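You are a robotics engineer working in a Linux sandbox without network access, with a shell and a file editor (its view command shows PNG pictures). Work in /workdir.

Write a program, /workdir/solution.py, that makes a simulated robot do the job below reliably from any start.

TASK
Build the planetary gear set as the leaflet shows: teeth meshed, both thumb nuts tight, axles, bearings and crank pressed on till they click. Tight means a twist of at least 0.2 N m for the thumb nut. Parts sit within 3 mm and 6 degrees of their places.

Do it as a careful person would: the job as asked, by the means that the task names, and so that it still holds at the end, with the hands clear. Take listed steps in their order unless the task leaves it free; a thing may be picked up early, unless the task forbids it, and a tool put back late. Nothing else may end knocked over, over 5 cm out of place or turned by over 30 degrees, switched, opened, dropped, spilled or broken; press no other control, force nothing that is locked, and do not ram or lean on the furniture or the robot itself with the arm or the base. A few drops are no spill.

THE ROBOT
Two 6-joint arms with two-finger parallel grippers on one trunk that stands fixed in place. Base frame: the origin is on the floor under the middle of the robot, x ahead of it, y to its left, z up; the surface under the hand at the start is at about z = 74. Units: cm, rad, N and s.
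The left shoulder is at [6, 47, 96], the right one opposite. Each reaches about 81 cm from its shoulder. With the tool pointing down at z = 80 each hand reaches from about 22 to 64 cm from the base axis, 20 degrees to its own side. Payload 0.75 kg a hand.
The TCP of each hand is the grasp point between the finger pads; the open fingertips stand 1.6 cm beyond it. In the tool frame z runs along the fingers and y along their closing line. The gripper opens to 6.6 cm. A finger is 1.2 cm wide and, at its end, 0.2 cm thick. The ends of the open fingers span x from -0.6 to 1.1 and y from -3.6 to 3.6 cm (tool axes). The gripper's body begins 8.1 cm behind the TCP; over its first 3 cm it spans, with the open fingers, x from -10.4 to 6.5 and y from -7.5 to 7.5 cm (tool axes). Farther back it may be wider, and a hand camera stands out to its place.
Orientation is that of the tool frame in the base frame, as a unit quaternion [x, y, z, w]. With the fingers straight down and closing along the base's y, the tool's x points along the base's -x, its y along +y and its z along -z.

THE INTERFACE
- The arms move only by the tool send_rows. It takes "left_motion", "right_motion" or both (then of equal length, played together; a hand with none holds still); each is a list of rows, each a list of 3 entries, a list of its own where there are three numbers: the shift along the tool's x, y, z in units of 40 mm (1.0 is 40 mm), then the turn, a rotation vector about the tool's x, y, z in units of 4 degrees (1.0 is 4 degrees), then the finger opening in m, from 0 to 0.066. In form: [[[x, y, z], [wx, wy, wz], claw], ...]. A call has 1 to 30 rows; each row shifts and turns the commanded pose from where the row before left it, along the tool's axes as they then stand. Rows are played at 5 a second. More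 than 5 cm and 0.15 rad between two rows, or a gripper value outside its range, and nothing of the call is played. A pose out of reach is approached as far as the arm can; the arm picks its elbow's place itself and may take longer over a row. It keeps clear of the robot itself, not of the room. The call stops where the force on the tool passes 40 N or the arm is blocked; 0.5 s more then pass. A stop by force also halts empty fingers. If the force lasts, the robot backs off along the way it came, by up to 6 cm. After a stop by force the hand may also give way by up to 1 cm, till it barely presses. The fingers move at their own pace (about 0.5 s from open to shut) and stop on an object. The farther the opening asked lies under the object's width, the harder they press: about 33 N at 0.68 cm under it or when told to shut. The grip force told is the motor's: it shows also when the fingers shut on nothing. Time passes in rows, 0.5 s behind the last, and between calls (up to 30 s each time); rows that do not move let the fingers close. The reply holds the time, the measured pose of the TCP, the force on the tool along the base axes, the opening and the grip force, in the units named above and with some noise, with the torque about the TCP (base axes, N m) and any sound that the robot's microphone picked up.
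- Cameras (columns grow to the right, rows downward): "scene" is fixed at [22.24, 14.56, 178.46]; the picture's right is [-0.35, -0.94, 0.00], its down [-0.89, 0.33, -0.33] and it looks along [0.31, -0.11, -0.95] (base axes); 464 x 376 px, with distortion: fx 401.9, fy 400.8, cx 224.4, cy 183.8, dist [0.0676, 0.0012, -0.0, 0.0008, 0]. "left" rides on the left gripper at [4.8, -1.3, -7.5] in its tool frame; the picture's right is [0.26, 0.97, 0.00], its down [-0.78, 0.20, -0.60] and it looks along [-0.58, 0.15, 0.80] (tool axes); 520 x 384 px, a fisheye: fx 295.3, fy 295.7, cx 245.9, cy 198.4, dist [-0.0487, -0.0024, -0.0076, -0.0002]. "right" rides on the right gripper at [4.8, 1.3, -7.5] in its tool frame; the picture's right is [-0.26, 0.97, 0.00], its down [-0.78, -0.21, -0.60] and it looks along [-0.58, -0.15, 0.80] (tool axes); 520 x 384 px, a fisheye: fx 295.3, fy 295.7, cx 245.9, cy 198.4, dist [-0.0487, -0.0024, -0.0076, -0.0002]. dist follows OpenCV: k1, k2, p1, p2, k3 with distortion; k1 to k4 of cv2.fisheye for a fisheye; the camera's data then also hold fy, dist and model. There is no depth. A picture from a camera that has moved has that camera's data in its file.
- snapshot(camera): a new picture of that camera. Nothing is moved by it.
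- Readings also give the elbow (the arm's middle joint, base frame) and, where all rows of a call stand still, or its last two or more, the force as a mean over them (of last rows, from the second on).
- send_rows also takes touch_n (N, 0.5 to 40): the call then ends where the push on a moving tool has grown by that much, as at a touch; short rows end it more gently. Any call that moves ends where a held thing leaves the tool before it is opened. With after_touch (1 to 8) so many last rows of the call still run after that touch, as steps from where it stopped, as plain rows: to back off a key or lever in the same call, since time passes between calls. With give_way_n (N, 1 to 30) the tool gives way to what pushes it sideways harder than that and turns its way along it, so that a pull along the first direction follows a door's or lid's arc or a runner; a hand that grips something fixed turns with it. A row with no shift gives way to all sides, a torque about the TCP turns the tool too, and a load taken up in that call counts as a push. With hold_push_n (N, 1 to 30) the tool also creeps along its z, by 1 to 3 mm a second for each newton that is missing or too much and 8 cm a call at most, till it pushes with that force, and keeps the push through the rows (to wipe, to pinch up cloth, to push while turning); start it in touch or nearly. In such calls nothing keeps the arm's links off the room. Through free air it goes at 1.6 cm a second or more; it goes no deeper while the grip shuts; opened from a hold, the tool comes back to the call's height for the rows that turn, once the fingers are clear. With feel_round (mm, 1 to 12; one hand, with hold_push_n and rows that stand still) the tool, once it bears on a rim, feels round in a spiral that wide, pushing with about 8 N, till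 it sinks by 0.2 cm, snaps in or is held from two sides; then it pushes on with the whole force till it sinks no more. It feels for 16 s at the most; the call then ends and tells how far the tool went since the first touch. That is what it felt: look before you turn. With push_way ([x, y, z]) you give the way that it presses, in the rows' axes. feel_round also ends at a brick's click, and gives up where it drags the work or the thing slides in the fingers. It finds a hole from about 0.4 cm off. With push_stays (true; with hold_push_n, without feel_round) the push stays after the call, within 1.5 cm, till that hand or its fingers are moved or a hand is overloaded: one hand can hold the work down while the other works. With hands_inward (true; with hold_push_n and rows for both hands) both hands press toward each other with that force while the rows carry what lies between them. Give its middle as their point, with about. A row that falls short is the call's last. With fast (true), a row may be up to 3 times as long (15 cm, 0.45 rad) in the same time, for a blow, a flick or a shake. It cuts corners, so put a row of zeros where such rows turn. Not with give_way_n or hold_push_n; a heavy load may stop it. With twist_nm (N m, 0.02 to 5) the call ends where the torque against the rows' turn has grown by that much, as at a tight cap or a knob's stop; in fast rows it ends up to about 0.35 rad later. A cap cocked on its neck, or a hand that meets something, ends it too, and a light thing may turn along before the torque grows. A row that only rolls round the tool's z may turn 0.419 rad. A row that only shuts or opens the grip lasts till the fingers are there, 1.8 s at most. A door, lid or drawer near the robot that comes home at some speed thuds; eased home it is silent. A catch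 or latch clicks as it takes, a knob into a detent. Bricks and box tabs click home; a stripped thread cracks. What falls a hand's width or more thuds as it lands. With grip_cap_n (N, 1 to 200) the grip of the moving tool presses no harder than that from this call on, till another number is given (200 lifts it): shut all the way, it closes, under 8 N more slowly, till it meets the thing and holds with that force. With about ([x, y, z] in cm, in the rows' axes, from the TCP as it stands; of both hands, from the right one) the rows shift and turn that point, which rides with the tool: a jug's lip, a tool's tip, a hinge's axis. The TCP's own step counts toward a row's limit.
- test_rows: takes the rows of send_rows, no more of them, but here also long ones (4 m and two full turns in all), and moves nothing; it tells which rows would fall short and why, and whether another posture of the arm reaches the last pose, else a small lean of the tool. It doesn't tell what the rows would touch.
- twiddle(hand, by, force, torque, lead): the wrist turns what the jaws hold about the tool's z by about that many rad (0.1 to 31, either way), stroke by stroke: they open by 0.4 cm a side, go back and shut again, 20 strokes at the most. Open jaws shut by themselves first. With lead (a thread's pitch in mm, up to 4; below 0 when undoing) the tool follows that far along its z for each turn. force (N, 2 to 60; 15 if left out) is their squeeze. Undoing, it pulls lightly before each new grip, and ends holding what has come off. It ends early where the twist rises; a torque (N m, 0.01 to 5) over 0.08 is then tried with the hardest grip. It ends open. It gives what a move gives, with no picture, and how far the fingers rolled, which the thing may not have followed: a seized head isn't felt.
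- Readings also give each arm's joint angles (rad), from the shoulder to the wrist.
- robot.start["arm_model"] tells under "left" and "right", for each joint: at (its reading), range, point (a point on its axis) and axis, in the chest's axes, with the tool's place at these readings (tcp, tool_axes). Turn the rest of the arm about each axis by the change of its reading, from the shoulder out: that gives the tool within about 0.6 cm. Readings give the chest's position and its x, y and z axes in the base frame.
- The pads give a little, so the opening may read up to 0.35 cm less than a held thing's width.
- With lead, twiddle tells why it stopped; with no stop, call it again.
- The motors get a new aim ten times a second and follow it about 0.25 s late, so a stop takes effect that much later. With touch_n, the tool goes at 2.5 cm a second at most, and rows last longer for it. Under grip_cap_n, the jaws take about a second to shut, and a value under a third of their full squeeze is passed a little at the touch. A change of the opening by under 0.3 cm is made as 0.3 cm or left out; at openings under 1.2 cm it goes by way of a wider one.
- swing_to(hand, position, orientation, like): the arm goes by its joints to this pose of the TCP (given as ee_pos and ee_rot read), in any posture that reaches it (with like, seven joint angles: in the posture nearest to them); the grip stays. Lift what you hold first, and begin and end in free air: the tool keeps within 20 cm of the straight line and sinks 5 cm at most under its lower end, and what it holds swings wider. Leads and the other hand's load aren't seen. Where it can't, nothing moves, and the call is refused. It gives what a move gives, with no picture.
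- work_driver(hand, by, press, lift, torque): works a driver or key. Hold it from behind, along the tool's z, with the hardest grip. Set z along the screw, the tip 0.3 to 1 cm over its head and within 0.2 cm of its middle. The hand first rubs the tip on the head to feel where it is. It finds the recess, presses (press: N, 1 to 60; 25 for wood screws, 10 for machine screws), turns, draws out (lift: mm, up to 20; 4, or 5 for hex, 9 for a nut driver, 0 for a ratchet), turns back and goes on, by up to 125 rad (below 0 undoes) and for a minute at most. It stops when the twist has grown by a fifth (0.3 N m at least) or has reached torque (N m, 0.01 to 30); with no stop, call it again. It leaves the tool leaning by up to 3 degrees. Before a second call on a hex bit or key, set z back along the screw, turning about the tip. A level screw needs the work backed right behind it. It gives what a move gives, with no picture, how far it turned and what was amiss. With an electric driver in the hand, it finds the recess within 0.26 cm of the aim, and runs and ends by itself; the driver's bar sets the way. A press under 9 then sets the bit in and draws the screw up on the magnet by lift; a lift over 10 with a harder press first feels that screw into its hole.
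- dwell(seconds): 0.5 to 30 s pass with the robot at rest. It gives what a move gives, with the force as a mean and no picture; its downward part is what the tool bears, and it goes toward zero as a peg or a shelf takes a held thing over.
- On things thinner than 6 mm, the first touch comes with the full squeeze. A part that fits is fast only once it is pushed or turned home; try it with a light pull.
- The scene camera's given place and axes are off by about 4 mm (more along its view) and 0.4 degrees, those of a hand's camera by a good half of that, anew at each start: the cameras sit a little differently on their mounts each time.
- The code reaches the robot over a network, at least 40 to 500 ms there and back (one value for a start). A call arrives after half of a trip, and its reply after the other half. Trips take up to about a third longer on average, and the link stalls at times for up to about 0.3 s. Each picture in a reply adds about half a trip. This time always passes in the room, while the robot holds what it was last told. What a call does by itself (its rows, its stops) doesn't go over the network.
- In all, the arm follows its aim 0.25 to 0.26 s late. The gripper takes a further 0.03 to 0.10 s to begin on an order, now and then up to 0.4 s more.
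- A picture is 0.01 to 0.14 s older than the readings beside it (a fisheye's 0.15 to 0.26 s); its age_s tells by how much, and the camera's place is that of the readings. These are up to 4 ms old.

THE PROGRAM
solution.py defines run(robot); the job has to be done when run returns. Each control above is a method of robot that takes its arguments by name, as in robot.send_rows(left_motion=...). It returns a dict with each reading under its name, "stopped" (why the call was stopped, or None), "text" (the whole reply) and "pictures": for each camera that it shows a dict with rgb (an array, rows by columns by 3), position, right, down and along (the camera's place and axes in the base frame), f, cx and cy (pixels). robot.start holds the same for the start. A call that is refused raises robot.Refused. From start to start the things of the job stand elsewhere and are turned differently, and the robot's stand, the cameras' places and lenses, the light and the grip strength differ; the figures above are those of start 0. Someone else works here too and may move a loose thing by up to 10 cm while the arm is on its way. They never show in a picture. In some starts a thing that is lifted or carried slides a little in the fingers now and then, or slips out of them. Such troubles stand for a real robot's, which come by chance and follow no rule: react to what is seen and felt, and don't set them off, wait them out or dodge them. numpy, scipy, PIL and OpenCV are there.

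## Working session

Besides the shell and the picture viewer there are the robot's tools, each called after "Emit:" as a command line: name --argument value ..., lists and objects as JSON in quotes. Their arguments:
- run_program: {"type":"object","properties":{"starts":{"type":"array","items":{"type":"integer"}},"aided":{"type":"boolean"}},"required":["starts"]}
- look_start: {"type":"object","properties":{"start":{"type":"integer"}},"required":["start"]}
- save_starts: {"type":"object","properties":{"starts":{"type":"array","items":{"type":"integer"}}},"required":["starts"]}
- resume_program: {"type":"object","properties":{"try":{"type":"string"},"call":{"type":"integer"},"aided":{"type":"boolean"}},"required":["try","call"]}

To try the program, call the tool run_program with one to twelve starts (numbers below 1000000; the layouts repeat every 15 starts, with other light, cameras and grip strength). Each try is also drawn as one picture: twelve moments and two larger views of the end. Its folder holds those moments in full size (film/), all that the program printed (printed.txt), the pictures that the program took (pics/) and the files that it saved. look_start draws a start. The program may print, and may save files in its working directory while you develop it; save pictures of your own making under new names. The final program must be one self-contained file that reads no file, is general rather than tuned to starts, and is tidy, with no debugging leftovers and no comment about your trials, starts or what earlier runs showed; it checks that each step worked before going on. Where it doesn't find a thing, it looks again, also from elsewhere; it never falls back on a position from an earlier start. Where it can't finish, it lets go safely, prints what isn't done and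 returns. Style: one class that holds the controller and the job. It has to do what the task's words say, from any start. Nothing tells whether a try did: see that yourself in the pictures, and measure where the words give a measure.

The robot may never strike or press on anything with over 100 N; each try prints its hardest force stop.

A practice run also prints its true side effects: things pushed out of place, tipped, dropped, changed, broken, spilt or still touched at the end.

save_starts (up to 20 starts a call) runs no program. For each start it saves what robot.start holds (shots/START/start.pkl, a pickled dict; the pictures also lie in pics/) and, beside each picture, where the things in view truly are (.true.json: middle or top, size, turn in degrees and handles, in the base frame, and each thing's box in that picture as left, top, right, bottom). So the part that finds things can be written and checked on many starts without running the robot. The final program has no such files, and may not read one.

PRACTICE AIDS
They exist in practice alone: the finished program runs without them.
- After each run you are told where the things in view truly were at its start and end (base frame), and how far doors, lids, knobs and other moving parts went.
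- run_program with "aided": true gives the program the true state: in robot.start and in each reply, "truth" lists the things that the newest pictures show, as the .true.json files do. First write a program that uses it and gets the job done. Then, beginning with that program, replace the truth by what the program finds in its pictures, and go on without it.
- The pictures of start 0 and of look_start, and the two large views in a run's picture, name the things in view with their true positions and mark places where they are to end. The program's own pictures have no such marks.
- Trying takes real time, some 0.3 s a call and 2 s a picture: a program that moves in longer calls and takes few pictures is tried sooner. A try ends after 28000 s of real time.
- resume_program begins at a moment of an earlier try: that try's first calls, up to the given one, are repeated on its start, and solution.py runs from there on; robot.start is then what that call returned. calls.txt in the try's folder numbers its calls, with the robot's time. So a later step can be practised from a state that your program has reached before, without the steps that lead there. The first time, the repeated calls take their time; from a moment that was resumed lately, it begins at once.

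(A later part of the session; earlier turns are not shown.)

```bash
cd /workdir && cat src/e_hand.py src/f_site.py
```

```text
    # ------------------------------------------------------------ planning

    def best_pose(self, hand, part, held, frame, spread, yaws=None, top=SAFE):
        """The tool's pose that has a held part at a frame, turned by the best of the yaws, and its merit.

        The fingers need room to stand open by the spread, and the hand must be able to come down from the top.
        """
        points = hand_points(hand, min(GRIPS[part.kind][1] + spread, OPEN))
        others = [other for other in self.others(part) if apart(other.frame[:3, 3], frame[:3, 3]) < 22]
        sight = np.linspace(self.mount[hand][:3, 3] - UP, TIPS - 0.5 * UP, 16)
        best = None, -np.inf
        for yaw in yaws_of(part.kind) if yaws is None else yaws:
            tool = frame @ upright(0, 0, 0, yaw) @ inverse(held)
            askew = abs(wrap(np.arctan2(-tool[0, 1], tool[1, 1]) - bearing(hand, tool[:3, 3])))
            tilt = 180 - lean_of(tool)
            cost = 0.5 * askew ** 2 + 0.06 * tilt if askew < 2.0 and tilt < 66 else np.inf
            if 8 - cost > best[1]:
                cost += max(self.strain(hand, tool), self.strain(hand, raised(tool, max(top - apply(tool, TIPS)[2], 0))))
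            if 8 - cost > best[1] and spread == TAKING:
                cost += 3 * max(0.5 - clearance(apply(tool, sight), others), 0)
            if 8 - cost > best[1]:
                merit = 10 * min(clearance(apply(tool, points), others), 0.8) - cost
                best = (tool, merit) if merit > best[1] else best
        return best

    def planned_pose(self, hand, part, *arguments):
        tool = self.best_pose(hand, part, *arguments)[0]
        if tool is None:
            raise RuntimeError(f"a place of the {part.kind} is out of reach")
        return tool

    def best_hold(self, hand, part, goal):
        """The hold that serves best both to take a part and to have it at a goal, and its merit."""
        middle = (lean_of(part.frame) + lean_of(goal)) / 2
        turning = middle > TOPPLED / 2
        best = None, -np.inf
        for tilt in np.outer(middle + np.arange(-10, 11, 5), [1, -1]).ravel() if turning else range(0, 41, 4):
            for held in holds_of(part.kind, np.radians(tilt), hand == "left"):
                if turning or 8 - 0.06 * tilt > best[1]:
                    merit = self.best_pose(hand, part, held, part.frame, TAKING)[1]
                    merit = min(merit, self.best_pose(hand, part, held, goal, LEAVING)[1]) if merit > best[1] else merit
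                    best = (held, merit) if merit > best[1] else best
        return best

    def two_holds(self, hands, part, place, goal):
        """The hold in which one hand puts a part at a place from which the other takes it to a goal, and their merit."""
        held, merit = self.best_hold(hands[0], part, place)
        origin, part.frame = part.frame, place
        merit = min(merit, self.best_hold(hands[1], part, goal)[1]) if held is not None else merit
        part.frame = origin
        return held, merit

    def passing_place(self, part, goal):
        """A free place on the table where the left hand can put a part and the right hand take it to a goal."""
        places = [upright(x, y) for x in np.arange(self.front + 3, 54, 1.5) for y in np.arange(-8, 14, 1.5)]
        places = [place for place in places if room(part.kind, place, self.others(part)) > 1.5]
        places.sort(key=lambda place: max(apart(place[:3, 3], shoulder) + 3 * MIRROR[hand]
                                          for hand, shoulder in SHOULDER.items()))
        return max([(None, None, 0.0)] + [(place, *self.two_holds(("left", "right"), part, place, goal))
                                          for place in places[:24:3]], key=lambda option: option[2])

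    def free_places(self, hand, part, ways=()):
        """Places on the table, the best first, that leave a part room beside the others and the plate's ways."""
        def worth(place):
            gaps = [plate_gap(way, new_part(part.kind, place)) - 1 for way in ways]
            return min(room(part.kind, place, self.others(part)), 4.5, *gaps) - 0.03 * apart(place[:3, 3], part.frame[:3, 3])

        span = [other.frame[1, 3] for other in self.parts]
        places = [upright(x, y) for x in np.arange(self.front + 3.5, 62) for y in np.arange(min(span) - 2, max(span) + 2)
                  if 36 < apart([x, y], SHOULDER[hand]) < UPRIGHT_REACH - 1]
        return sorted(places, key=worth, reverse=True)

    # ------------------------------------------------------------ handling

    def load(self, hand):
        return self.reply[hand + "_force"][2]

    def within_reach(self, hand, tool):
        """A pose, drawn toward the shoulder and set steeper as far as the arm needs it."""
        for _ in range(60):
            joints = self.joints_for(hand, tool)
            if joints is None or joints[2] < 0.53:
                tool = shifted(tool, -0.3 * heading(bearing(hand, tool[:3, 3])))
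            elif joints[4] < 0.2 or abs(joints[3]) > 1.7:
                tool = moved(tool, np.r_[np.zeros(3), 0.04 * np.cross(UP, tool[:3, 2])])
        return tool

    def travel(self, hand, goal, height=SAFE):
        """Goes to a pose by way of a safe height of the fingertips, once the other hand is out of the way."""
        if self.working != hand:
            self.park()
        self.working, tool = hand, self.tool(hand)
        far = apart(tool[:3, 3], goal[:3, 3]) > 1.5 or np.linalg.norm(difference(goal, tool)[3:]) > 0.3
        for stage in (tool, goal) if far else ():
            lack = height - apply(stage, TIPS)[2]
            if lack > 0.5:
                self.go(hand, self.within_reach(hand, raised(stage, lack)))
        self.go(hand, goal, pace=2.5)

    def park(self):
        if self.working:
            self.travel(self.working, hand_pose([32, -46 * MIRROR[self.working], 94], 0))
        self.working = None

    def come_down(self, hand, place, point=TIPS, within=0.1):
        """Brings a point of the tool down to a place, in steps that correct its way."""
        for _ in range(7):
            miss = place - apply(self.tool(hand), point)
            if miss[2] > -within and np.hypot(*miss[:2]) < 0.2:
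                break
            self.nudge(hand, np.r_[miss[:2], min(miss[2] * (0.55 if miss[2] < -0.3 else 0.7), 0)], 0, point)
        return place - apply(self.tool(hand), point)

    def rub_in(self, hand, held, mouth, depth, force, wiggle, tries=16):
        """Lowers a held part into a mouth; while it bears on the rim, it is rubbed toward and round the middle."""
        sag, free, rubs = self.sag[hand], self.load(hand), 0
        for _ in range(tries + 10):
            miss = difference(mouth, self.tool(hand) @ held)
            if miss[2] > depth or rubs > tries:
                break
            load = self.load(hand) - free
            side = miss[:2]
            if load > 1.5 and miss[2] > -0.25:
                rubs += 1
                side = side + 0.018 * max(rubs - 4, 0) * heading(1.1 * rubs)[:2]
                side *= np.clip(np.linalg.norm(side), 0.1, 0.2) / (np.linalg.norm(side) + 1e-9)
            down = np.clip((force - load) / 15, 0, 0.25) if miss[2] > -0.45 or load > force else -0.55 * miss[2]
            self.nudge(hand, np.r_[side, -down], np.clip(miss[5], -0.05, 0.05), held[:3, 3], wiggle)
            miss = -difference(mouth, self.tool(hand) @ held)
            self.trace("rub", 10 * miss[:3] @ rot_z(bearing(hand, mouth[:3, 3])), np.degrees(miss[3:]), self.reply[hand + "_force"])
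        self.sag[hand] = sag
        return difference(mouth, self.tool(hand) @ held)[2] > depth

    def slide_down(self, hand, point, height, wiggle):
        """Runs a part that is on its way in down to a height, working it loose where it sticks; gives the rest."""
        line, tries = self.tool(hand), 0
        start = apply(line, point)[2]
        while tries < 5:
            now = apply(self.tool(hand), point)[2]
            if now > height + 0.3 and self.load(hand) < 6.5:
                self.go(hand, raised(line, max(now - 1.2, height + 0.05) - start), pace=0.4, free=False)
            else:
                self.push(hand, 3 + tries, point, wiggle * (1 + 0.5 * tries))
            after = apply(self.tool(hand), point)[2]
            self.trace("slide", 10 * (apply(self.tool(hand), point) - np.r_[apply(line, point)[:2], height]), self.reply[hand + "_force"])
            tries += after > now - 0.05
            if after < height + (0.35 if tries else 0.12):
                break
        return after - height

    def press_home(self, hand, point=TIPS, most=33):
        """Presses harder and harder till there is a click."""
        for force in range(8, 60, 6):
            if self.clicked or self.reply["stopped"] or (force > 8 and self.load(hand) > most):
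                break
            self.push(hand, force, point)
            self.trace("press", force, apply(self.tool(hand), point)[2], self.reply[hand + "_force"], self.clicked)
        self.push(hand, 0, point)

    def insist(self, there, part):
        if not there:
            part.lost = True
            raise Mishap(f"the {part.kind} isn't where it was")

    def grasp(self, hand, part, held):
        """Looks at a part from above and from near, and grips it; notes how it sits in the fingers."""
        width, standing = GRIPS[part.kind][1], lean_of(part.frame) < 4
        self.claw[hand] = OPEN
        for far in (True, False):
            frame = levelled(part.frame) if standing else part.frame
            tool = self.planned_pose(hand, part, held, frame, TAKING)
            above = max(TABLE + 9 - apply(tool, TIPS)[2], 5) if far else 1.2
            self.travel(hand, self.within_reach(hand, shifted(tool, above * (UP - 0.7 * far * tool[:3, 2] * [1, 1, 0]))))
            view = self.look(hand)
            if standing:
                self.insist(self.spot(view, part, 1.0 if far else 0.4, 24 if far else 8), part)
            else:
                self.insist(self.spot(view, part, 0.3, 8, rise=0.15, lean=0.06, share=0.4), part)
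            self.claw[hand] = min(width + TAKING, OPEN)
        frame = nearest_turn(part, self.tool(hand) @ held, standing)
        miss = self.come_down(hand, apply(frame @ inverse(held), TIPS))
        self.grip(hand, 0)
        self.trace("gripped", part.kind, 10 * miss, self.opening(hand), 180 - lean_of(held))
        if abs(self.opening(hand) - width + 0.15) > 0.35:
            self.grip(hand, width + TAKING)
            self.insist(False, part)
        part.held = inverse(self.tool(hand)) @ part.frame
        part.held[1, 3] = held[1, 3]
        for axis in (2, 0) if part.kind == "bridge" else (2,):
            along = part.held[:3, axis]
            part.held[:3, :3] = turn(np.cross(along, along * [1, 0, 1])) @ part.held[:3, :3]
        self.carried = part

    def take(self, hand, part, held):
        if held is None:
            raise RuntimeError(f"the {part.kind} is out of reach")
        self.grasp(hand, part, held)
        self.go(hand, raised(self.tool(hand), 2.5), pace=0.6, free=False)

    def release(self, hand, part):
        part.frame, self.carried = self.tool(hand) @ part.held, None
        self.grip(hand, GRIPS[part.kind][1] + LEAVING)
        self.go(hand, raised(self.tool(hand), max(SHAPES[part.kind]["height"] - GRIPS[part.kind][0] + 1.2, 2.5)),
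                pace=0.8, free=False)

    def set_down(self, hand, part, frame):
        """Puts a held part on the table."""
        tool = self.planned_pose(hand, part, part.held, frame, LEAVING)
        self.travel(hand, raised(tool, 1.0))
        self.come_down(hand, apply(tool, TIPS) + 0.05 * UP)
        self.push(hand, 2.5)
        self.release(hand, part)
        part.frame = resting(part.kind, levelled(part.frame) if lean_of(frame) < 4 else part.frame)

    def draw_nearer(self, hand, part):
        """Hooks the fingertips into the bridge's pocket and draws it toward the shoulder, into the hand's reach."""
        def hook(tips):
            tools = [hand_pose(tips, azimuth, tilt) for tilt in np.radians(np.arange(48, 9, -2))]
            return min(tools, key=lambda tool: 0.05 * (180 - lean_of(tool)) + self.strain(hand, tool))

        start = part.frame[:3, 3]
        azimuth = bearing(hand, start)
        way = max(apart(start, SHOULDER[hand]) - 52, 4)
        shifts = [-way * heading(azimuth + turned) for turned in (0, -0.25, 0.25, -0.5, 0.5)]
        shift = max(shifts, key=lambda shift: min(2, *(room(part.kind, shifted(part.frame, share * shift),
                                                            self.others(part)) for share in (0.25, 0.5, 0.75, 1))))
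        self.claw[hand] = OPEN
        for above, slack, search in ((6.5, 1.0, 24), (2.0, 0.4, 8)):
            tool = shifted(hook(part.frame[:3, 3] + 0.5 * UP), above * UP - 0.5 * (above - 2) * heading(azimuth))
            self.travel(hand, self.within_reach(hand, tool))
            self.insist(self.spot(self.look(hand), part, slack, search), part)
        self.grip(hand, 0)
        self.come_down(hand, part.frame[:3, 3] + 0.75 * UP + 0.25 * heading(azimuth))
        self.trace("hook", self.tips(hand) - part.frame[:3, 3], self.reply[hand + "_force"])
        low = np.r_[self.tips(hand)[:2], TABLE + 0.7]
        for share in (0.1, 0.25, 0.5, 0.75, 1.0):
            self.go(hand, hook(low + share * shift), pace=0.8)
            self.trace("draw", self.tips(hand), self.reply[hand + "_force"])
        self.go(hand, raised(self.tool(hand), 3), pace=1)
        part.frame = shifted(part.frame, shift * (1 - 0.5 / way))

    # ------------------------------------------------------------ bringing the plate within reach

    def plate_state(self):
        return np.r_[self.plate.frame[:2, 3], yaw_of(self.plate.frame)]

    def site_fault(self, states):
        """By how much the plate's seats lie beyond the upright right hand, or its corners over the table's edge."""
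        posts, axles = (np.abs(plate_points(states, seats) - complex(*SHOULDER["right"][:2])).max(axis=-1)
                        for seats in (POSTS, AXLES))
        return np.maximum(np.maximum(posts, axles - 1.2) - UPRIGHT_REACH,
                          self.front - plate_points(states, PLATE_CORNERS).real.min(axis=-1))

    def plan_pulls(self, count=5000):
        """Tries series of pulls at the posts; gives the best one's first post and goal, and the ways of its pulls."""
        draw, shoulder = np.random.default_rng(0).uniform, complex(*SHOULDER["right"][:2])
        azimuth = draw(0.45, 0.85, count)
        middle = shoulder + draw(47, 55, count) * np.exp(1j * azimuth)
        axis = POSTS[0, 0] * np.exp(1j * (azimuth + draw(-2.6, -1.0, count)))
        axis *= np.sign((axis * np.exp(-1j * self.plate_state()[2])).real)
        side = np.sign(draw(-1, 1, count))
        states, cost, ways, plans = np.tile(self.plate_state(), (count, 1)), np.zeros(count), [], []
        gaps = {id(part): np.full(count, 9.0) for part in self.others(self.plate) if part.kind not in RACK}
        for number in range(3):
            post = states[:, 0] + 1j * states[:, 1] + side * POSTS[0, 0] * np.exp(1j * states[:, 2])
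            goal = post + (middle + side * axis - post) * np.minimum(draw(0.4, 1.6 + number, count), 1.1)
            first = first if number else (side, goal)
            ways.append(pulled(states, side, goal))
            states, side, far = ways[-1][:, -1], -side, np.abs(post - shoulder)
            cost = cost + 1 + 0.03 * np.abs(goal - post) + 0.1 * np.maximum(far - UPRIGHT_REACH, 0) + 99 * (far > 69)
            cost += 10 * np.maximum(self.front - plate_points(ways[-1], PLATE_CORNERS).real.min(axis=(1, 2)), 0)
            total = cost + 10 * np.maximum(self.site_fault(states) + 0.8, 0)
            for part in self.others(self.plate):
                if id(part) in gaps:
                    gaps[id(part)] = np.minimum(gaps[id(part)], plate_gap(ways[-1], part))
                    lack = np.maximum(CLEAR - gaps[id(part)], 0)
                    total += 2.5 * (lack > 0) if part.kind in SMALL else 3 * lack ** 2
            best = np.argmin(total)
            plans.append((total[best], int(first[0][best] < 0), first[1][best], [way[best] for way in ways]))
        self.trace("plan", [round(plan[0], 1) for plan in plans])
        return min(plans, key=lambda plan: plan[0])[1:]

    def put_aside(self, part, ways):
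        """Moves a small part to a free place off the plate's ways."""
        place = self.free_places("right", part, ways)[0]
        self.fetch(part, place)
        self.set_down("right", part, place)

    def pull(self, plate, index, goal):
        """Draws the plate over the table by one of its posts."""
        hand, post = "right", new_part("post", plate.frame @ pose(POSTS[index]))
        end = upright(goal.real, goal.imag, TABLE, yaw_of(post.frame))
        held = self.best_hold(hand, post, end)[0]
        if held is None:
            raise RuntimeError("the base plate is out of reach")
        self.claw[hand] = 3.0
        tool = self.planned_pose(hand, post, held, post.frame, TAKING)
        self.travel(hand, raised(tool, POST_TOP + 1 - GRIPS["post"][0]))
        self.measure_plate(self.look(hand))
        spot = apply(plate.frame, POSTS[index])
        tool = shifted(tool, spot - post.frame[:3, 3])
        self.go(hand, raised(tool, 1.0), pace=1.5)
        self.come_down(hand, apply(tool, TIPS), within=0.2)
        if abs(self.grip(hand, 0) - GRIPS["post"][1]) < 0.4:
            self.go(hand, shifted(self.tool(hand), (end[:3, 3] - spot) * [1, 1, 0]), pace=0.8, free=False, rest=1)
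            self.trace("pulled", self.tips(hand) - end[:3, 3], self.reply[hand + "_force"])
            reached = (self.tool(hand) @ held)[:2, 3] @ [1, 1j]
            x, y, yaw = pulled(self.plate_state()[None], 1 - 2 * index, reached)[0, -1]
            self.put_plate(upright(x, y, TABLE, yaw))
            self.push(hand, 0)
        self.grip(hand, 3.0)
        self.go(hand, raised(self.tool(hand), 6), pace=1.5)
        self.claw[hand] = OPEN
        self.take_stock(self.find_plate())
        self.trace("plate", self.plate_state() * [1, 1, 57.3], self.site_fault(self.plate_state()))

    def bring_plate_near(self):
        for _ in range(9):
            if self.site_fault(self.plate_state()) < 0:
                return
            index, goal, ways = self.plan_pulls()
            for part in self.others(self.plate):
                if part.kind in SMALL and plate_gap(ways[0], part) < CLEAR:
                    self.persist(self.put_aside, part, ways)
            self.persist(self.pull, self.plate, index, goal)
        raise RuntimeError("the base plate can't be brought within reach")
```

```bash
cd /workdir && cat src/g_job.py src/h_top.py
```

```text
    # ------------------------------------------------------------ mounting

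    def built(self, kind):
        return [part for part in self.parts if part.kind == kind and part.built]

    def fitting_yaws(self, kind, seat):
        """The turns on the plate at which a part fits; a gear's teeth must face the gaps of those that are there."""
        if kind not in ("planet", "sun"):
            return np.array(yaws_of(kind))
        phases = []
        for other in self.built("ring" if kind == "planet" else "planet"):
            frame = self.on_plate(other.frame)
            toward = np.angle((seat[:2] - frame[:2, 3]) @ [1, 1j])
            phases.append(toward + 3 * (yaw_of(frame) + np.pi / 36 - toward) if kind == "planet"
                          else 2 * toward - yaw_of(frame) - np.pi / 12)
        self.trace("phases", np.degrees(wrap(np.array(phases), np.pi / 6)))
        return (np.angle(np.exp(12j * np.array(phases)).sum()) + 2 * np.pi * np.arange(12)) / 12

    def lay_anew(self, hand, part, goal):
        """Lays a toppled part on a free place, pointing so that it can be turned up from there."""
        lean = np.radians(lean_of(part.frame) if 80 < lean_of(part.frame) < 130 else 90)
        places = [resting(part.kind, place @ upright(0, 0, 0, azimuth) @ pose(np.zeros(3), rot_y(lean)))
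                  for place in self.free_places(hand, part)[:9:8] for azimuth in np.radians(np.arange(0, 360, 30))]
        place, held, merit = max(((place, *self.two_holds((hand, hand), part, place, goal)) for place in places),
                                 key=lambda option: option[2])
        self.trace("lay anew", part.kind, merit, place[:3, 3], place[:3, 2])
        self.take(hand, part, held)
        self.set_down(hand, part, place)

    def turn_up(self, part, goal):
        """Takes a toppled part a step nearer to standing; one that can't stand by itself is kept in the hand."""
        hand = min(SHOULDER, key=lambda hand: apart(part.frame[:3, 3], SHOULDER[hand]) - 4 * MIRROR[hand])
        goal = goal if part.kind in ("axle", "sun") else self.free_places(hand, part)[0]
        held, merit = self.best_hold(hand, part, goal)
        self.trace("turn up", part.kind, merit)
        if merit < 0.5:
            return self.lay_anew(hand, part, goal)
        self.take(hand, part, held)
        if part.kind not in ("axle", "sun"):
            self.set_down(hand, part, goal)

    def fetch(self, part, goal):
        """Gets a part into the right hand; the left hand first passes over one that lies beyond it."""
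        for _ in range(6):
            if self.carried:
                return
            if lean_of(part.frame) > TOPPLED:
                self.turn_up(part, goal)
                continue
            held, merit = self.best_hold("right", part, goal)
            self.trace("fetch", part.kind, merit)
            if merit > 3 or (held is not None and apart(part.frame[:3, 3], SHOULDER["right"]) < apart(part.frame[:3, 3], SHOULDER["left"])):
                self.take("right", part, held)
                continue
            place, held, merit = self.passing_place(part, goal)
            self.trace("pass", part.kind, merit)
            if place is not None:
                self.take("left", part, held)
                self.set_down("left", part, place)
            elif part.kind == "bridge":
                self.draw_nearer("left", part)
        if not self.carried:
            raise RuntimeError(f"the {part.kind} is out of reach")

    def hover(self, part, seat, height):
        """Holds a part at a height over its seat and measures it there with the plate."""
        hand, doubt = "right", PLATE_DOUBT
        self.level_plate()
        tool = self.planned_pose(hand, part, part.held, self.plate.frame @ pose(seat), LEAVING, self.fitting_yaws(part.kind, seat))
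        tool = raised(tool, height - seat[2])
        beside = [shifted(tool, (5 * tool[:3, 0] + aside * tool[:3, 1]) * [1, 1, 0]) for aside in (6, -6)]
        for stand in [self.within_reach(hand, stand) for stand in beside] if part.kind == "bridge" else [tool]:
            self.travel(hand, stand)
            view = self.look(hand)
            part.frame = view["tool"] @ part.held
            doubt = self.measure_plate(view, doubt) + PLATE_DOUBT / 100
        self.spot_held(view, part)
        part.held = inverse(view["tool"]) @ part.frame
        for other in self.built({"planet": "ring", "sun": "planet"}.get(part.kind)):
            self.spot(view, other, 0.2 if other.kind == "ring" else 0.1, 4, rise=0.02)

    def lay_ring(self, part, seat):
        """Lowers the ring between the posts and the axles onto the plate, and slides it to the middle."""
        hand = "right"
        for height in (POST_TOP + 1.2, PLATE_TOP + 1.0):
            self.hover(part, seat, height)
        place, point = apply(self.plate.frame, seat), part.held[:3, 3]
        self.come_down(hand, place, point)
        sag = self.sag[hand]
        self.push(hand, 3, point)
        for _ in range(8):
            miss = place - apply(self.tool(hand), point)
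            self.trace("lay", 10 * miss, self.reply[hand + "_force"])
            if np.hypot(*miss[:2]) < 0.08 and (miss[2] > -0.06 or self.load(hand) > 3):
                break
            self.nudge(hand, np.r_[miss[:2], -0.08 * (self.load(hand) < 3)], 0, point, 0.008)
        self.sag[hand] = sag

    def insert(self, part, seat, mouth):
        """Starts a held part into its mouth and runs it down."""
        hand, kind = "right", part.kind
        over = {"sun": 4.0, "bridge": SHAFT_TOP}.get(kind, mouth) + 1.2
        wiggle = 0.01 if kind == "bridge" else 0.03
        for _ in range(4):
            self.hover(part, seat, over)
            held, point, yaw = part.held, part.held[:3, 3], yaw_of(self.on_plate(part.frame))
            keyed = kind in ("planet", "sun", "bridge")
            line = self.plate.frame @ upright(*seat[:2], 0, yaw + keyed * min(wrap(self.fitting_yaws(kind, seat) - yaw), key=abs))
            if keyed or lean_of(self.on_plate(part.frame)) > 2.5:
                self.go(hand, line @ pose((mouth + (1.9 if kind == "bridge" else 0.8)) * UP) @ inverse(held), pace=1)
            if kind == "bridge":
                self.come_down(hand, apply(line, (SHAFT_TOP + 0.2) * UP), point)
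            end = {"bearing": seat[2] - np.clip(point[2] - 1.85, 0.1, 0.5), "nut": mouth - 0.8}.get(kind, seat[2])
            shallow = mouth - end < 0.7
            depth = min(0.2, mouth - end) if shallow else 0.4 if kind in ("sun", "bridge") else 0.3
            entered = self.rub_in(hand, held, line @ pose(mouth * UP), depth, 3 if kind == "bridge" else 4, wiggle)
            self.trace("entered", kind, entered)
            if entered and (shallow or self.slide_down(hand, point, apply(line, end * UP)[2], 1.3 * wiggle) < (0.9 if kind in PRESSED else 0.4)):
                return
            self.push(hand, 0, point)
            self.go(hand, raised(self.tool(hand), apply(line, over * UP)[2] - apply(self.tool(hand), point)[2]),
                    pace=0.6, free=False)
        raise RuntimeError(f"the {kind} doesn't go onto its seat")

    def screw_down(self, nut, seat):
        """Runs a held nut down its post in strokes of the wrist, pulls it tight and lets it go."""
        hand, point, turned, frictions = "right", nut.held[2, 3] * UP, 0.0, [0.04]
        self.carried = None
        for stroke in range(16):
            start = self.joints(hand)[5]
            stopped = self.roll(hand, 2.4 - start, pace=0.3, twist_nm=0.15)["stopped"]
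            turned += self.joints(hand)[5] - start
            self.trace("stroke", turned, self.on_plate(self.tool(hand) @ pose(point))[:3, 3] * 10, self.reply[hand + "_force"], 100 * self.reply[hand + "_ft_torque"][2])
            nut.fast = bool(stopped) and self.tighten(point, TIGHT + max(np.median(frictions), 0.03))
            if nut.fast:
                break
            frictions.append(self.reply[hand + "_ft_torque"][2])
            if stroke == 0 or stopped:
                self.push(hand, 0, point)
            self.grip(hand, 3.8)
            self.roll(hand, -2.4 - self.joints(hand)[5])
            for _ in range(2):
                miss = apply(self.plate.frame, seat + max(0.7 - 0.02 * turned, 0.2) * UP) - apply(self.tool(hand), point)
                if np.hypot(*miss[:2]) > 0.12 or abs(miss[2]) > 0.25:
                    self.nudge(hand, miss, 0, point)
            if abs(self.grip(hand, 0) - GRIPS["nut"][1]) > 0.5:
                break
        self.release(hand, nut)

    def tighten(self, point, twist):
        """Turns a nut on in small steps, pressing the plate down so that it stays; tells whether it got tight."""
        hand = "right"
        self.push(hand, 10, point)
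        for _ in range(12):
            self.roll(hand, 0.05, rest=2)
            self.trace("tight", 100 * self.reply[hand + "_ft_torque"][2], self.reply[hand + "_force"])
            if self.reply[hand + "_ft_torque"][2] > twist:
                self.push(hand, 0, point)
                return True
        return False

    def press_on(self, part, seat):
        """Presses a part that stands in its mouth home with upright fingertips; an axle is pressed on its flange."""
        hand, (opening, height) = "right", PRESSED[part.kind]
        self.level_plate()
        face, over = seat + height * UP, SHAPES[part.kind]["height"] - height + 1.5
        yaws = [0, np.pi] if part.kind == "bearing" and self.built("bridge") else None
        tool = self.planned_pose(hand, part, inverse(hand_pose([0, 0, height + 0.5], 0)), self.plate.frame @ pose(seat),
                                 0, yaws, TABLE + face[2] + over + 0.5)
        self.claw[hand] = 2.0 if part.kind == "axle" else opening
        self.travel(hand, raised(tool, over))
        self.measure_plate(self.look(hand))
        self.go(hand, shifted(tool, apply(self.plate.frame, face + 1.2 * UP) - apply(tool, TIPS)), pace=0.7)
        self.come_down(hand, apply(self.plate.frame, face + 0.4 * UP))
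        if part.kind == "axle":
            self.grip(hand, opening)
        self.press_home(hand)
        self.trace("pressed", 10 * (self.tips(hand) - apply(self.plate.frame, face)), self.opening(hand))
        if part.kind == "axle":
            self.grip(hand, 2.0)
        self.go(hand, self.within_reach(hand, raised(self.tool(hand), over + 0.5)), pace=1, free=False)

    def inspect(self, part, seat):
        """Looks at a part on its seat; tells whether it shows there."""
        hand, place = "right", apply(self.plate.frame, seat)
        height = max(place[2] + SHAPES[part.kind]["height"] + 2.5, 85)
        self.go(hand, self.within_reach(hand, raised(self.tool(hand), max(height - self.tips(hand)[2], 0.1))))
        self.claw[hand] = OPEN
        for turned in (0, 0.6, -0.6):
            self.travel(hand, self.outlook(hand, place, height, turned), height)
            view = self.look(hand)
            part.frame = self.plate.frame @ upright(*seat, yaw_of(self.on_plate(part.frame)))
            self.measure_plate(view)
            part.frame = self.plate.frame @ upright(*seat, yaw_of(self.on_plate(part.frame)))
            if self.spot(view, part, 0.3 if part.kind == "ring" else 0.04, 6, rise=0.05 if part.kind == "ring" else 0.4):
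                self.trace("OFF", part.kind, 10 * (self.on_plate(part.frame)[:3, 3] - seat))
                return True
        return False

    def find_peg(self, crank):
        """Gives the foot of the crank's peg on the plate, as seen from its own side."""
        hand, top = "right", apply(crank.frame, PEG[2] * UP)
        azimuth = facing = bearing(hand, top)
        for attempt in range(4):
            self.travel(hand, hand_pose(top + 2 * UP - 5 * heading(azimuth), azimuth))
            view = self.look(hand)
            self.measure_plate(view)
            angle, score = peg_turn(view, crank.frame)
            self.trace("peg", np.degrees(wrap(angle)), score)
            crank.frame = crank.frame @ upright(0, 0, 0, angle)
            if attempt and abs(wrap(angle)) < 0.15:
                return apply(self.on_plate(crank.frame), PEG)
            azimuth = facing + np.clip(wrap(yaw_of(crank.frame) + np.pi - facing), -1.7, 1.7) + 0.2 * attempt
        raise RuntimeError("the crank's peg isn't to be seen")

    def sits(self, part, seat, above):
        """Whether a part that isn't held stands over its seat, no more than so much above it."""
        frame = self.on_plate(part.frame)
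        return (part is not self.carried and lean_of(frame) < 10 and frame[2, 3] < seat[2] + above
                and apart(frame[:3, 3], seat) < (0.22 if part.kind == "ring" else 0.4))

    def mount(self, part, seat, mouth):
        """Fetches a part and puts it onto its seat, as far as that goes with it in the fingers."""
        hand, kind = "right", part.kind
        lowest = seat + (kind == "bearing") * 0.6 * UP
        self.fetch(part, self.plate.frame @ pose(lowest))
        self.clicked = False
        if kind == "ring":
            self.lay_ring(part, seat)
        else:
            self.insert(part, lowest, mouth)
        if kind == "nut":
            return self.screw_down(part, seat)
        if kind in PRESSED and kind != "bearing":
            self.press_home(hand, part.held[:3, 3], 17)
        elif kind in ("sun", "collar"):
            self.push(hand, 5, part.held[:3, 3])
            self.push(hand, 0, part.held[:3, 3])
        self.release(hand, part)
        part.frame = self.plate.frame @ upright(*seat, yaw_of(self.on_plate(part.frame)))

    def install(self, part, seat, mouth):
        """Brings a part onto its seat from wherever it is, makes it fast there, and checks it."""
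        kind = part.kind
        if not self.sits(part, seat, PLAY.get(kind, 0.45)):
            self.mount(part, seat, mouth)
        elif kind == "nut" and not part.fast:
            self.grasp("right", part, holds_of(kind, 0.0, False)[0])
            self.screw_down(part, seat)
        for _ in range(3):
            if kind in PRESSED and not self.clicked:
                self.press_on(part, seat)
        if kind in PRESSED and not self.clicked:
            part.lost = True
            raise Mishap(f"the {kind} hasn't clicked")
        if kind != "axle":
            self.insist(self.inspect(part, seat), part)
            if not self.sits(part, seat, 0.45) or (kind == "nut" and not part.fast):
                raise Mishap(f"the {kind} isn't home")
        at = np.r_[self.on_plate(part.frame)[:2, 3], seat[2]] if kind == "ring" else seat
        part.frame, part.built = self.plate.frame @ upright(*at, yaw_of(self.on_plate(part.frame))), True

    # ------------------------------------------------------------ the job

    def find_plate(self):
        """Looks for the plate where it was, and then all over the table; gives the view that shows it."""
        hand = "right"
        for place, turned in [(self.plate.frame[:3, 3], turned) for turned in (0, 0.5, -0.5)] + [
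                (np.array([x, -y, TABLE]), 0) for x, y in OUTLOOKS]:
            self.travel(hand, self.outlook(hand, place, 91, turned))
            view = self.look(hand)
            if self.trace_plate(view):
                self.spot_plate(view)
                self.level_plate()
                self.plate.lost = False
                return view
        raise RuntimeError("the base plate is nowhere to be seen")

    def find(self, part):
        """Looks for a lost part, first where it was and then all over the table."""
        hands = sorted(SHOULDER, key=lambda hand: apart(part.frame[:3, 3], SHOULDER[hand]))
        self.go(self.working, self.within_reach(self.working, raised(self.tool(self.working), 2)), pace=1)
        for turned in (0, 0.5, -0.5):
            if part.lost:
                self.travel(hands[0], self.outlook(hands[0], part.frame[:3, 3], 92, turned))
                self.claw[hands[0]] = OPEN
                view = self.look(hands[0])
                self.take_stock(view)
                if part.kind not in KIT:
                    part.lost = not self.spot(view, part, 1.0, 16)
        if not self.search(hands, lambda: not part.lost):
            raise RuntimeError(f"the {part.kind} is nowhere to be seen")

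    def persist(self, action, part, *arguments):
        """Does something with a part, and begins anew after each mishap."""
        for _ in range(7):
            try:
                if self.plate.lost:
                    self.find_plate()
                if part.lost:
                    self.find(part)
                return action(part, *arguments)
            except Mishap as mishap:
                print(f"Trying again: {mishap}.")
                self.trace("MISHAP", str(mishap))
        raise RuntimeError(f"the {part.kind} can't be handled")

    def do_step(self, kind, seat, mouth):
        if kind == "knob":
            seat = self.persist(self.find_peg, self.built("crank")[0])
        part = min(self.loose(kind), key=lambda part: apart(part.frame[:3, 3], SHOULDER["right"]))
        self.clicked = False
        self.persist(self.install, part, seat, mouth)

    def let_go(self):
        """Puts down what is still held and takes the hand clear."""
        hand, part = self.working, self.carried
        try:
            if part:
                self.set_down(hand, part, self.free_places(hand, part)[0])
        except (Mishap, RuntimeError, self.robot.Refused) as trouble:
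            print(f"The {part.kind} can't be put on the table: {trouble}.")
        try:
            if self.carried:
                self.release(hand, part)
            self.park()
        except (RuntimeError, self.robot.Refused) as trouble:
            print(f"The hand can't be taken clear: {trouble}.")

    def build(self):
        """Does the job, or as much of it as can be done."""
        steps = list(STEPS)
        try:
            self.set_up()
            self.bring_plate_near()
            while steps:
                self.do_step(*steps[0])
                steps.pop(0)
        except (RuntimeError, self.robot.Refused) as trouble:
            print(f"Stopping: {trouble}.")
        self.let_go()
        print("Not mounted: " + ", ".join(kind for kind, _, _ in steps) + "." if steps else "The gear set is built.")


def run(robot):
    GearSetBuilder(robot).build()
```

```bash
cd /workdir && cat job.py devrun.py dropdata.py off.py res.sh brief.sh ed.py build.py pic.py calls.py
```

```text
"""Dev driver: whole job with checkpoints; FROM=(run,ck) resumes."""
import sys; sys.path.insert(0,'/workdir')
from gear import *
from devrun import *
import traceback,time
def drive(robot,FROM=None,upto=99):
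    if FROM is None: b=GearSetBuilder(Proxy(robot)); first=-2
    else: b=restore(GearSetBuilder,robot,*FROM); first={'setup':-1,'site':0}.get(FROM[1]); first=int(FROM[1])+1 if first is None else first
    if FROM: mend(b)
    tracer(b); t0=time.time(); k=first
    try:
        for k in range(first,min(len(STEPS),upto)):
            say('=====',k,STEPS[k][0] if k>=0 else '',b.robot.n,round(time.time()-t0))
            if k==-2:
                b.set_up(); checkpoint(b,'setup'); say('front',b.front,b.scene_error)
                for p in b.parts: say(p.kind,p.frame[:2,3],round(np.degrees(yaw_of(p.frame))))
            elif k==-1: b.bring_plate_near(); checkpoint(b,'site')
            else: b.do_step(*STEPS[k]); checkpoint(b,str(k))
        b.park(); print('DONE',b.robot.n,round(time.time()-t0)); say('DONE')
    except Exception as e:
        say(traceback.format_exc()); say('FAILED',k,repr(e)); print('FAILED',k,repr(e),b.robot.n,round(time.time()-t0))
        for c in ('scene',b.working or 'right'): b.robot.snapshot(camera=c)
"""Logging proxy, checkpoints."""
import pickle, time, numpy as np, glob, copy, os
np.set_printoptions(precision=2,suppress=True,linewidth=200)
class Proxy:
    def __init__(s,robot,n0=0):
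        s.r=robot; s.start=robot.start; s.Refused=robot.Refused; s.n=n0; s.f=open('log.pkl','wb'); pickle.dump(('start',0,{},robot.start),s.f); s.last=robot.start
    def __getattr__(s,name):
        def call(**kw):
            try: r=getattr(s.r,name)(**kw)
            except s.r.Refused as e:
                pickle.dump((name,s.n,kw,str(e)),s.f); raise
            s.n+=1; s.last=r; pickle.dump((name,s.n,kw,r),s.f); s.f.flush(); return r
        return call
def load(run):
    out=[]; f=open(glob.glob(f'/workdir/runs/{run}*/log.pkl')[0],'rb')
    while True:
        try: out.append(pickle.load(f))
        except EOFError: return out
def state(b): return {k:v for k,v in b.__dict__.items() if k!='robot' and not callable(v)}
def checkpoint(b,name):
    pickle.dump((b.robot.n,state(b)),open(f'ck_{name}.pkl','wb')); say('CHECKPOINT',name,b.robot.n)
def restore(cls,robot,run,name):
    n,st=pickle.load(open(glob.glob(f'/workdir/runs/{run}*/ck_{name}.pkl')[0],'rb'))
    b=cls.__new__(cls); b.__dict__.update(st); b.robot=Proxy(robot,n); return b
def say(*a):
    with open('say.txt','a') as f: print(*a,file=f)
def extra(r):
    return ' | '.join(l for l in r['text'].split('\n') if not l.startswith(('t:','left_','right_','chest','left joints','right joints')))
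def truth(b,name=None):
    r=b.robot.snapshot(camera='scene'); return [t for t in r['truth'] if name is None or t['name']==name]
def tr(T,name): return [t for t in T if t['name']==name]
def show(b,h,tag,ref=None):
    r=b.reply; t=b.tips(h); say(tag,'tips',t if ref is None else t-ref,'aim-meas',(b.aim[h]-b.reading(h))[:3,3],'F',np.array(r[h+'_force']),'T',r[h+'_ft_torque'],'w',r[h+'_gripper_width'],r[h+'_grip_force'],r['stopped'] or '',extra(r)[:300])

def tracer(b):
    b.trace=lambda *a: say('   ',*[np.round(x,1) if isinstance(x,(np.ndarray,list)) else round(x,2) if isinstance(x,float) else x for x in a],extra(b.reply)[:150] if a[0]!='spot' else '')
KIND={'gear set base':'plate','planet gear':'planet','ring gear':'ring','sun gear':'sun','bridge bar':'bridge','spacer sleeve':'sleeve','shaft collar':'collar','planet axle':'axle','ball bearing':'bearing','thumb nut':'nut'}
def mend(b):
    import gear
    ortho=lambda f: gear.pose(f[:3,3],gear.Rotation.from_matrix(f[:3,:3]).as_matrix())
    b.clicked=False
    for p in b.parts:
        for k,v in vars(gear.new_part('',None)).items():
            if not hasattr(p,k): setattr(p,k,v)
    F=b.plate.frame; b.plate.frame=ortho(F)
    for p in b.parts:
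        if p.built: p.frame=b.plate.frame@ortho(np.linalg.inv(F)@p.frame)
import sys; sys.path.insert(0,'/workdir')
from gear import *
from devrun import *
import traceback
def run(robot):
    b=GearSetBuilder(Proxy(robot)); tracer(b); rng=np.random.default_rng(int(robot.start['left_ee_pos'][0]*100))
    b.set_up(); b.bring_plate_near(); checkpoint(b,'site'); h='right'
    kinds=['axle','sleeve','bearing','nut','axle','knob','axle','collar','sleeve','bearing','nut','axle','sun','crank']
    for i,kind in enumerate(kinds):
        try:
            part=min([p for p in b.loose(kind) if p.held is None or not getattr(p,'dropped',0)],key=lambda p: apart(p.frame[:3,3],SHOULDER[h]))
            b.persist(b.fetch,part,b.plate.frame@pose(2.4*UP))
            mode=rng.choice(['plate','here','free'],p=[.35,.35,.3])
            tool=b.tool(h)
            if mode=='plate': tool=raised(b.best_pose(h,part,part.held,b.plate.frame@upright(rng.uniform(-5,5),rng.uniform(-4,4),3),1.0)[0],rng.uniform(0,2))
            elif mode=='free': tool=raised(b.best_pose(h,part,part.held,b.free_places(h,part)[0],1.0)[0],rng.uniform(2,4))
            else: tool=shifted(tool,[rng.uniform(-1,0),rng.uniform(-1,1),rng.uniform(0,2)])
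            b.travel(h,tool)
            if kind in('sleeve','knob','nut','collar'): b.go(h,b.within_reach(h,moved(b.tool(h),np.r_[0,0,0,rng.uniform(.3,.7)*heading(bearing(h,tool[:3,3])+rng.choice([0,np.pi])+rng.uniform(-.5,.5))])))
            part.frame=b.tool(h)@part.held; b.carried=None; part.lost=True; part.dropped=1
            b.grip(h,OPEN); b.go(h,b.within_reach(h,raised(b.tool(h),3)))
            n=[]
            for turned in (0,.7,-.7):
                b.travel(h,b.outlook(h,np.r_[part.frame[:2,3],75],89,turned)); b.look(h); n.append(b.robot.n)
            say('DROP',i,kind,mode,part.frame[:3,3],n); b.event=(b.parts.index(part) if 0 else [q is part for q in b.parts].index(True),n,mode); checkpoint(b,f'drop{i}')
        except Exception as e:
            say(traceback.format_exc()); print('skip',kind,repr(e)); b.carried=None; b.grip(h,OPEN)
    b.park(); b.look('scene')
"""Offline helpers: views of a run, overlays."""
import sys; sys.path.insert(0,'/workdir')
import gear; from gear import *
from devrun import *
from mont import mont
import pickle,glob
class Dummy:
    def __init__(s,start): s.start=start; s.Refused=Exception
def builder(run,ck):
    n,st=pickle.load(open(glob.glob(f'/workdir/runs/{run}*/ck_{ck}.pkl')[0],'rb'))
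    b=GearSetBuilder.__new__(GearSetBuilder); b.__dict__.update(st); return b
def views_of(run,b):
    out=[]; last=None
    for name,n,kw,r in load(run):
        if name!='snapshot':
            if isinstance(r,dict) and 'left_ee_pos' in r: last=r
            continue
        cam=kw['camera']; p=r['pictures'][cam]
        def mk(cam=cam,p=p,last=last,n=n):
            b.reply=last
            if cam=='scene': v=make_view(p,camera_pose(p))
            else:
                reading=camera_pose(p)@inverse(b.given_mount[cam]); tool=b.corrected(cam,reading)
                v=make_view(p,tool@b.mount[cam]); v.update(reading=reading,tool=tool,rim=v['blind'])
                v['blind']=v['rim']|paint_fingers(v,b.mount[cam],last[cam+'_gripper_width'])
            w=b.wood.get(cam); v['wood']=wood_colour(v) if w is None else w; v['raw']=p['rgb']; v['cam']=cam; v['n']=n
            return v
        out.append(mk)
    return out
def overlay(v,items,size=None,k=5,at=None,dots=True):
    """items: list of (part, frame)"""
    c=pixels_of(v,apply(items[0][1],[0,0,items[0][0]['height']/2]) if at is None else at)
    if size is None:
        m=paint(v,*items[0]); ys,xs=np.nonzero(m); size=int(max(np.ptp(xs),np.ptp(ys))/2+10) if len(xs) else 40
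    k=min(k,200/size)
    A=np.array([[-k,0,k*(c[0]+size)],[0,-k,k*(c[1]+size)]]) if v['cam']!='scene' else np.array([[k,0,k*(size-c[0])],[0,k,k*(size-c[1])]])
    im=cv2.warpAffine(np.ascontiguousarray(v['raw'][...,::-1]),A,(int(2*size*k),)*2,flags=cv2.INTER_CUBIC)
    for part,f in items if dots else ():
        P,T,C=outline(v,part,f)
        for u in pixels_of(v,apply(f,P))@A[:,:2].T+A[:,2]:
            if np.all(np.abs(u)<5000): cv2.circle(im,(int(u[0]*16),int(u[1]*16)),14,(255,0,255) if part['colour'] in('green','yellow') else (0,255,0),-1,cv2.LINE_AA,4)
    return im
def refine(views,guesses,make,p0,spread=(1,1,1e-3,1e-4,1e-4,.3),steps=None):
    """shared shape parameters by least squares on edge offsets"""
    p=np.array(p0,float); fr=[fit_part(v,make(p),g,spread,search=20)[0] for v,g in zip(views,guesses)]
    for it in range(6):
        JJ=np.eye(len(p))*1.0; Jr=np.zeros(len(p)); rs=[]
        for i,v in enumerate(views):
            part=make(p); fr[i],share,n,_=fit_part(v,part,fr[i],spread)
            P,T,C=outline(v,part,fr[i]); pix,nr=edge_pixels(v,inverse(v['eye'])@fr[i],P,T)
            ok=sample(cv2.dilate(v['blind'],np.ones((5,5),np.uint8)),pix,255)==0; P,C,pix,nr=P[ok],C[ok],pix[ok],nr[ok]
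            off,found=find_edges(v,C,pix,nr,3); cols=[]
            for j in range(len(p)):
                q=p.copy(); q[j]+=0.02; P2,T2,C2=outline(v,make(q),fr[i]); pix2=pixels_of(v,apply(fr[i],P2))
                d=np.linalg.norm(P[:,None]-P2[None],axis=2); m=d.argmin(1); cols.append(((pix2[m]-pix)*nr).sum(1)/0.02*(d.min(1)<0.035))
            J=np.array(cols).T; W=apply(fr[i],P)
            N=np.stack([((pixels_of(v,W+1e-3*a)-pix)*nr).sum(1)/1e-3 for a in np.eye(3)[:2]],1)
            w=np.sqrt(found/(1+(off/0.8)**2)**2); J,N,r=J*w[:,None],N*w[:,None],off*w
            Pn=np.eye(len(r))-N@np.linalg.pinv(N); JJ+=J.T@Pn@J; Jr+=J.T@Pn@r; rs.append(np.median(np.abs(off[found])))
        p+=np.clip(np.linalg.solve(JJ,Jr),-.15,.15)
    return p,fr,np.array(rs)
def draw_plate(v,b,k=2):
    edges,blind,info=b.debug
    im=cv2.resize(np.ascontiguousarray(v['raw'][...,::-1]),None,fx=k,fy=k,interpolation=cv2.INTER_CUBIC)
    bl=cv2.dilate(v['blind']|blind,np.ones((5,5),np.uint8)); pix=pixels_of(v,apply(b.plate.frame,edges[0]))
    for u,ok in zip(pix,sample(bl,pix,255)==0):
        if ok: cv2.circle(im,tuple(int(x) for x in (u*k+(k-1)/2)*16),16,(0,255,0),-1,cv2.LINE_AA,4)
    return cv2.rotate(im,cv2.ROTATE_180)
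#!/bin/bash
# res.sh RUN CK [upto]: write solution.py that resumes; prints the call number
cd /workdir; python3 build.py
cat > solution.py <<F
import sys; sys.path.insert(0,'/workdir')
from job import drive
def run(robot): drive(robot,$( [ -n "$1" ] && echo "('$1','$2')" || echo None ),${3:-99})
F
[ -n "$1" ] && grep "CHECKPOINT $2 " runs/$1*/say.txt; python3 -c "import job"
#!/bin/bash
grep -v '^    rub\|^    spot\|^    stock\|^CHECK\|^    slide \|^    press \|^    joints\|File\|^ *[~^]' /workdir/runs/$1*/say.txt | cut -c1-${2:-150}
def sub(f,a,b,n=1):
    f='/workdir/src/'+{'a':'a_head','b':'b_shapes','c':'c_vision','d':'d_control','e':'e_hand','f':'f_site','g':'g_job','h':'h_top'}[f]+'.py'
    s=open(f).read(); assert s.count(a)>=1,(f,a); assert n!=1 or s.count(a)==1,('many',a); open(f,'w').write(s.replace(a,b))
def fn(f,name,new):
    """replace a whole def (function or method) by new text"""
    import re
    f='/workdir/src/'+{'a':'a_head','b':'b_shapes','c':'c_vision','d':'d_control','e':'e_hand','f':'f_site','g':'g_job','h':'h_top'}[f]+'.py'
    s=open(f).read(); m=re.search(r'^( *)def '+name+r'\(',s,re.M); ind=m.group(1); L=s[m.start():].split('\n'); k=1
    while k<len(L) and (not L[k].strip() or L[k].startswith(ind+' ')): k+=1
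    while not L[k-1].strip(): k-=1
    open(f,'w').write(s[:m.start()]+new.strip('\n')+'\n'+'\n'.join(L[k:]))
"""gear.py: with traces (dev); final.py: without."""
import glob,re
s=''.join(open(f).read() for f in sorted(glob.glob('/workdir/src/*.py')))
open('/workdir/gear.py','w').write(s+'\n\nGearSetBuilder.trace = lambda self, *words: None\n')
open('/workdir/final.py','w').write(''.join(l for l in s.splitlines(True) if not l.strip().startswith(('self.trace(','self.debug'))))
"""pic.py RUN cols k call... : pictures by call number -> v/b.png"""
import sys,cv2; from devrun import *; from mont import mont
run,cols,k=sys.argv[1],int(sys.argv[2]),float(sys.argv[3]); L={n:(kw['camera'],r['pictures'][kw['camera']]['rgb']) for name,n,kw,r in load(run) if name=='snapshot'}
ims=[];lab=[]
for a in sys.argv[4:]:
    a,*box=a.split(':'); n=int(a); n=sorted(L)[n] if n<0 else min(L,key=lambda m:abs(m-n)); cam,im=L[n]; im=np.ascontiguousarray(im[...,::-1])
    if cam!='scene': im=cv2.rotate(im,cv2.ROTATE_180)
    if box: x0,y0,x1,y1=map(int,box[0].split(',')); im=im[y0:y1,x0:x1]
    ims.append(im); lab.append(n)
mont(ims,cols,k,labels=lab)
import sys; from devrun import *
run,a,b=sys.argv[1],int(sys.argv[2]),int(sys.argv[3]); h=sys.argv[4] if len(sys.argv)>4 else 'right'
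for name,n,kw,r in load(run):
    if a<=n<=b:
        if name=='snapshot': print(n,'snap',kw['camera']); continue
        if isinstance(r,str): print(n,'REFUSED',r); continue
        m=kw.get('right_motion') or kw.get('left_motion') or [[0,0,0]]
        print(n,len(m),'t',r['t'],r[h+'_ee_pos'],'F',r[h+'_force'],'Tz',r[h+'_ft_torque'][2],'claw %.1f'%(100*m[-1][2]),r[h+'_gripper_width'],r[h+'_grip_force'],(r['stopped'] or '')[:70],r.get('heard') or '')
```

```bash
cd /workdir && ls runs | tail -8; for s in 7; do cat runs/039_start$s/printed.txt | tail -30; grep -v '^    stock' runs/039_start$s/say.txt | tail -50 | cut -c1-200; done
```

```text
038_start6
038_start7
038_start8
038_start9
039_start1
039_start11
039_start14
039_start7
Trying again: the plate isn't where it was.
Traceback (most recent call last):
  File "/workdir/dropdata.py", line 7, in run
    b.set_up(); b.bring_plate_near(); checkpoint(b,'site'); h='right'
                ~~~~~~~~~~~~~~~~~~^^
  File "/workdir/gear.py", line 1567, in bring_plate_near
    self.persist(self.pull, self.plate, index, goal)
    ~~~~~~~~~~~~^^^^^^^^^^^^^^^^^^^^^^^^^^^^^^^^^^^^
  File "/workdir/gear.py", line 1872, in persist
    return action(part, *arguments)
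  File "/workdir/gear.py", line 1554, in pull
    self.go(hand, raised(self.tool(hand), 6), pace=1.5)
    ~~~~~~~^^^^^^^^^^^^^^^^^^^^^^^^^^^^^^^^^^^^^^^^^^^^
  File "/workdir/gear.py", line 906, in go
    raise RuntimeError("a pose is out of reach")
RuntimeError: a pose is out of reach
    spot plate 0.0 0 [0. 0. 0.] [0. 0. 0.] [15.  15.   1.5] 
    spot plate 0.0 0 [0. 0. 0.] [0. 0. 0.] [15.  15.   1.5] 
    spot plate 0.0 0 [0. 0. 0.] [0. 0. 0.] [15.  15.   1.5] 
    spot plate 0.0 0 [0. 0. 0.] [0. 0. 0.] [15.  15.   1.5] 
    spot plate 0.0 0 [0. 0. 0.] [0. 0. 0.] [15.  15.   1.5] 
    spot plate 0.0 0 [0. 0. 0.] [0. 0. 0.] [15.  15.   1.5] 
    spot plate 0.0 0 [0. 0. 0.] [0. 0. 0.] [15.  15.   1.5] 
    spot plate 0.0 0 [0. 0. 0.] [0. 0. 0.] [15.  15.   1.5] 
    spot plate 0.0 0 [0. 0. 0.] [0. 0. 0.] [15.  15.   1.5] 
    spot plate 0.0 0 [0. 0. 0.] [0. 0. 0.] [15.  15.   1.5] 
    spot plate 0.0 0 [0. 0. 0.] [0. 0. 0.] [15.  15.   1.5] 
    spot plate 0.0 0 [0. 0. 0.] [0. 0. 0.] [15.  15.   1.5] 
    spot plate 0.0 0 [0. 0. 0.] [0. 0. 0.] [15.  15.   1.5] 
    spot plate 0.0 0 [0. 0. 0.] [0. 0. 0.] [15.  15.   1.5] 
    spot plate 0.0 0 [0. 0. 0.] [0. 0. 0.] [15.  15.   1.5] 
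    spot plate 0.0 0 [0. 0. 0.] [0. 0. 0.] [15.  15.   1.5] 
    spot plate 0.0 0 [0. 0. 0.] [0. 0. 0.] [15.  15.   1.5] 
    spot plate 0.0 0 [0. 0. 0.] [0. 0. 0.] [15.  15.   1.5] 
    spot plate 0.0 0 [0. 0. 0.] [0. 0. 0.] [15.  15.   1.5] 
    spot plate 0.0 0 [0. 0. 0.] [0. 0. 0.] [15.  15.   1.5] 
    spot plate 0.0 0 [0. 0. 0.] [0. 0. 0.] [15.  15.   1.5] 
    spot plate 0.0 0 [0. 0. 0.] [0. 0. 0.] [15.  15.   1.5] 
    spot plate 0.0 0 [0. 0. 0.] [0. 0. 0.] [15.  15.   1.5] 
    spot plate 0.0 0 [0. 0. 0.] [0. 0. 0.] [15.  15.   1.5] 
    spot plate 0.0 0 [0. 0. 0.] [0. 0. 0.] [15.  15.   1.5] 
    spot plate 0.0 0 [0. 0. 0.] [0. 0. 0.] [15.  15.   1.5] 
    spot plate 0.0 0 [0. 0. 0.] [0. 0. 0.] [15.  15.   1.5] 
    spot plate 0.0 0 [0. 0. 0.] [0. 0. 0.] [15.  15.   1.5] 
    spot plate 0.0 0 [0. 0. 0.] [0. 0. 0.] [15.  15.   1.5] 
    spot plate 0.0 0 [0. 0. 0.] [0. 0. 0.] [15.  15.   1.5] 
    spot plate 0.0 0 [0. 0. 0.] [0. 0. 0.] [15.  15.   1.5] 
    spot plate 0.0 0 [0. 0. 0.] [0. 0. 0.] [15.  15.   1.5] 
    spot plate 0.98 58 [ 0.7 -2.6 -0.6] [ 0.1  0.2 -0.8] [0.5 0.2 1.1] 
    spot plate 0.98 58 [ 0.1  0.  -0.2] [0.  0.1 0. ] [0.5 0.2 1.1] 
    spot plate 0.96 183 [ 0.4 -0.3 -1.5] [-0.5  0.4  0. ] [0.7 0.2 0.9] 
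    spot plate 0.78 196 [-0.2 -4.2  0.5] [-0.9  0.   0.3] [0.7 0.3 1.4] 
    spot plate 0.77 194 [-0.1 -0.3  0.2] [-0.4  0.1 -0. ] [0.7 0.3 1.3] 
    spot ring 0.87 146 [ 1.7  1.  -1.1] [-0.4  0.1  7.9] 
    spot planet 0.76 64 [-0.7 -1.7 -0. ] [-0.   0.  -0.5] 
    spot planet 0.7 62 [-0.4 -1.3  0. ] [-0.   0.  10.2] 
    spot planet 0.73 60 [-0.6 -2.4 -0.1] [ 0.  -0.   1.7] 
    spot planet 0.76 62 [-1.2 -2.5 -0.2] [ 0.   0.  25.5] 
    spot sleeve 0.0 0 [0. 0. 0.] [0. 0. 0.] 
    spot sleeve 0.0 0 [0. 0. 0.] [0. 0. 0.] 
    spot sleeve 0.0 0 [0. 0. 0.] [0. 0. 0.] 
    spot sleeve 0.0 0 [0. 0. 0.] [0. 0. 0.] 
    spot sleeve 0.4 4 [-5.9  7.9 -0. ] [-0. -0.  0.] 
    plate [ 51.4 -18.  -37.1] 0.39 
    plan [1.1 2.1 3.1] 
    spot plate 0.74 265 [-1.3 -0.1 -0.4] [-0.1  0.4  0.7] [0.6 0.3 1.2] 
```

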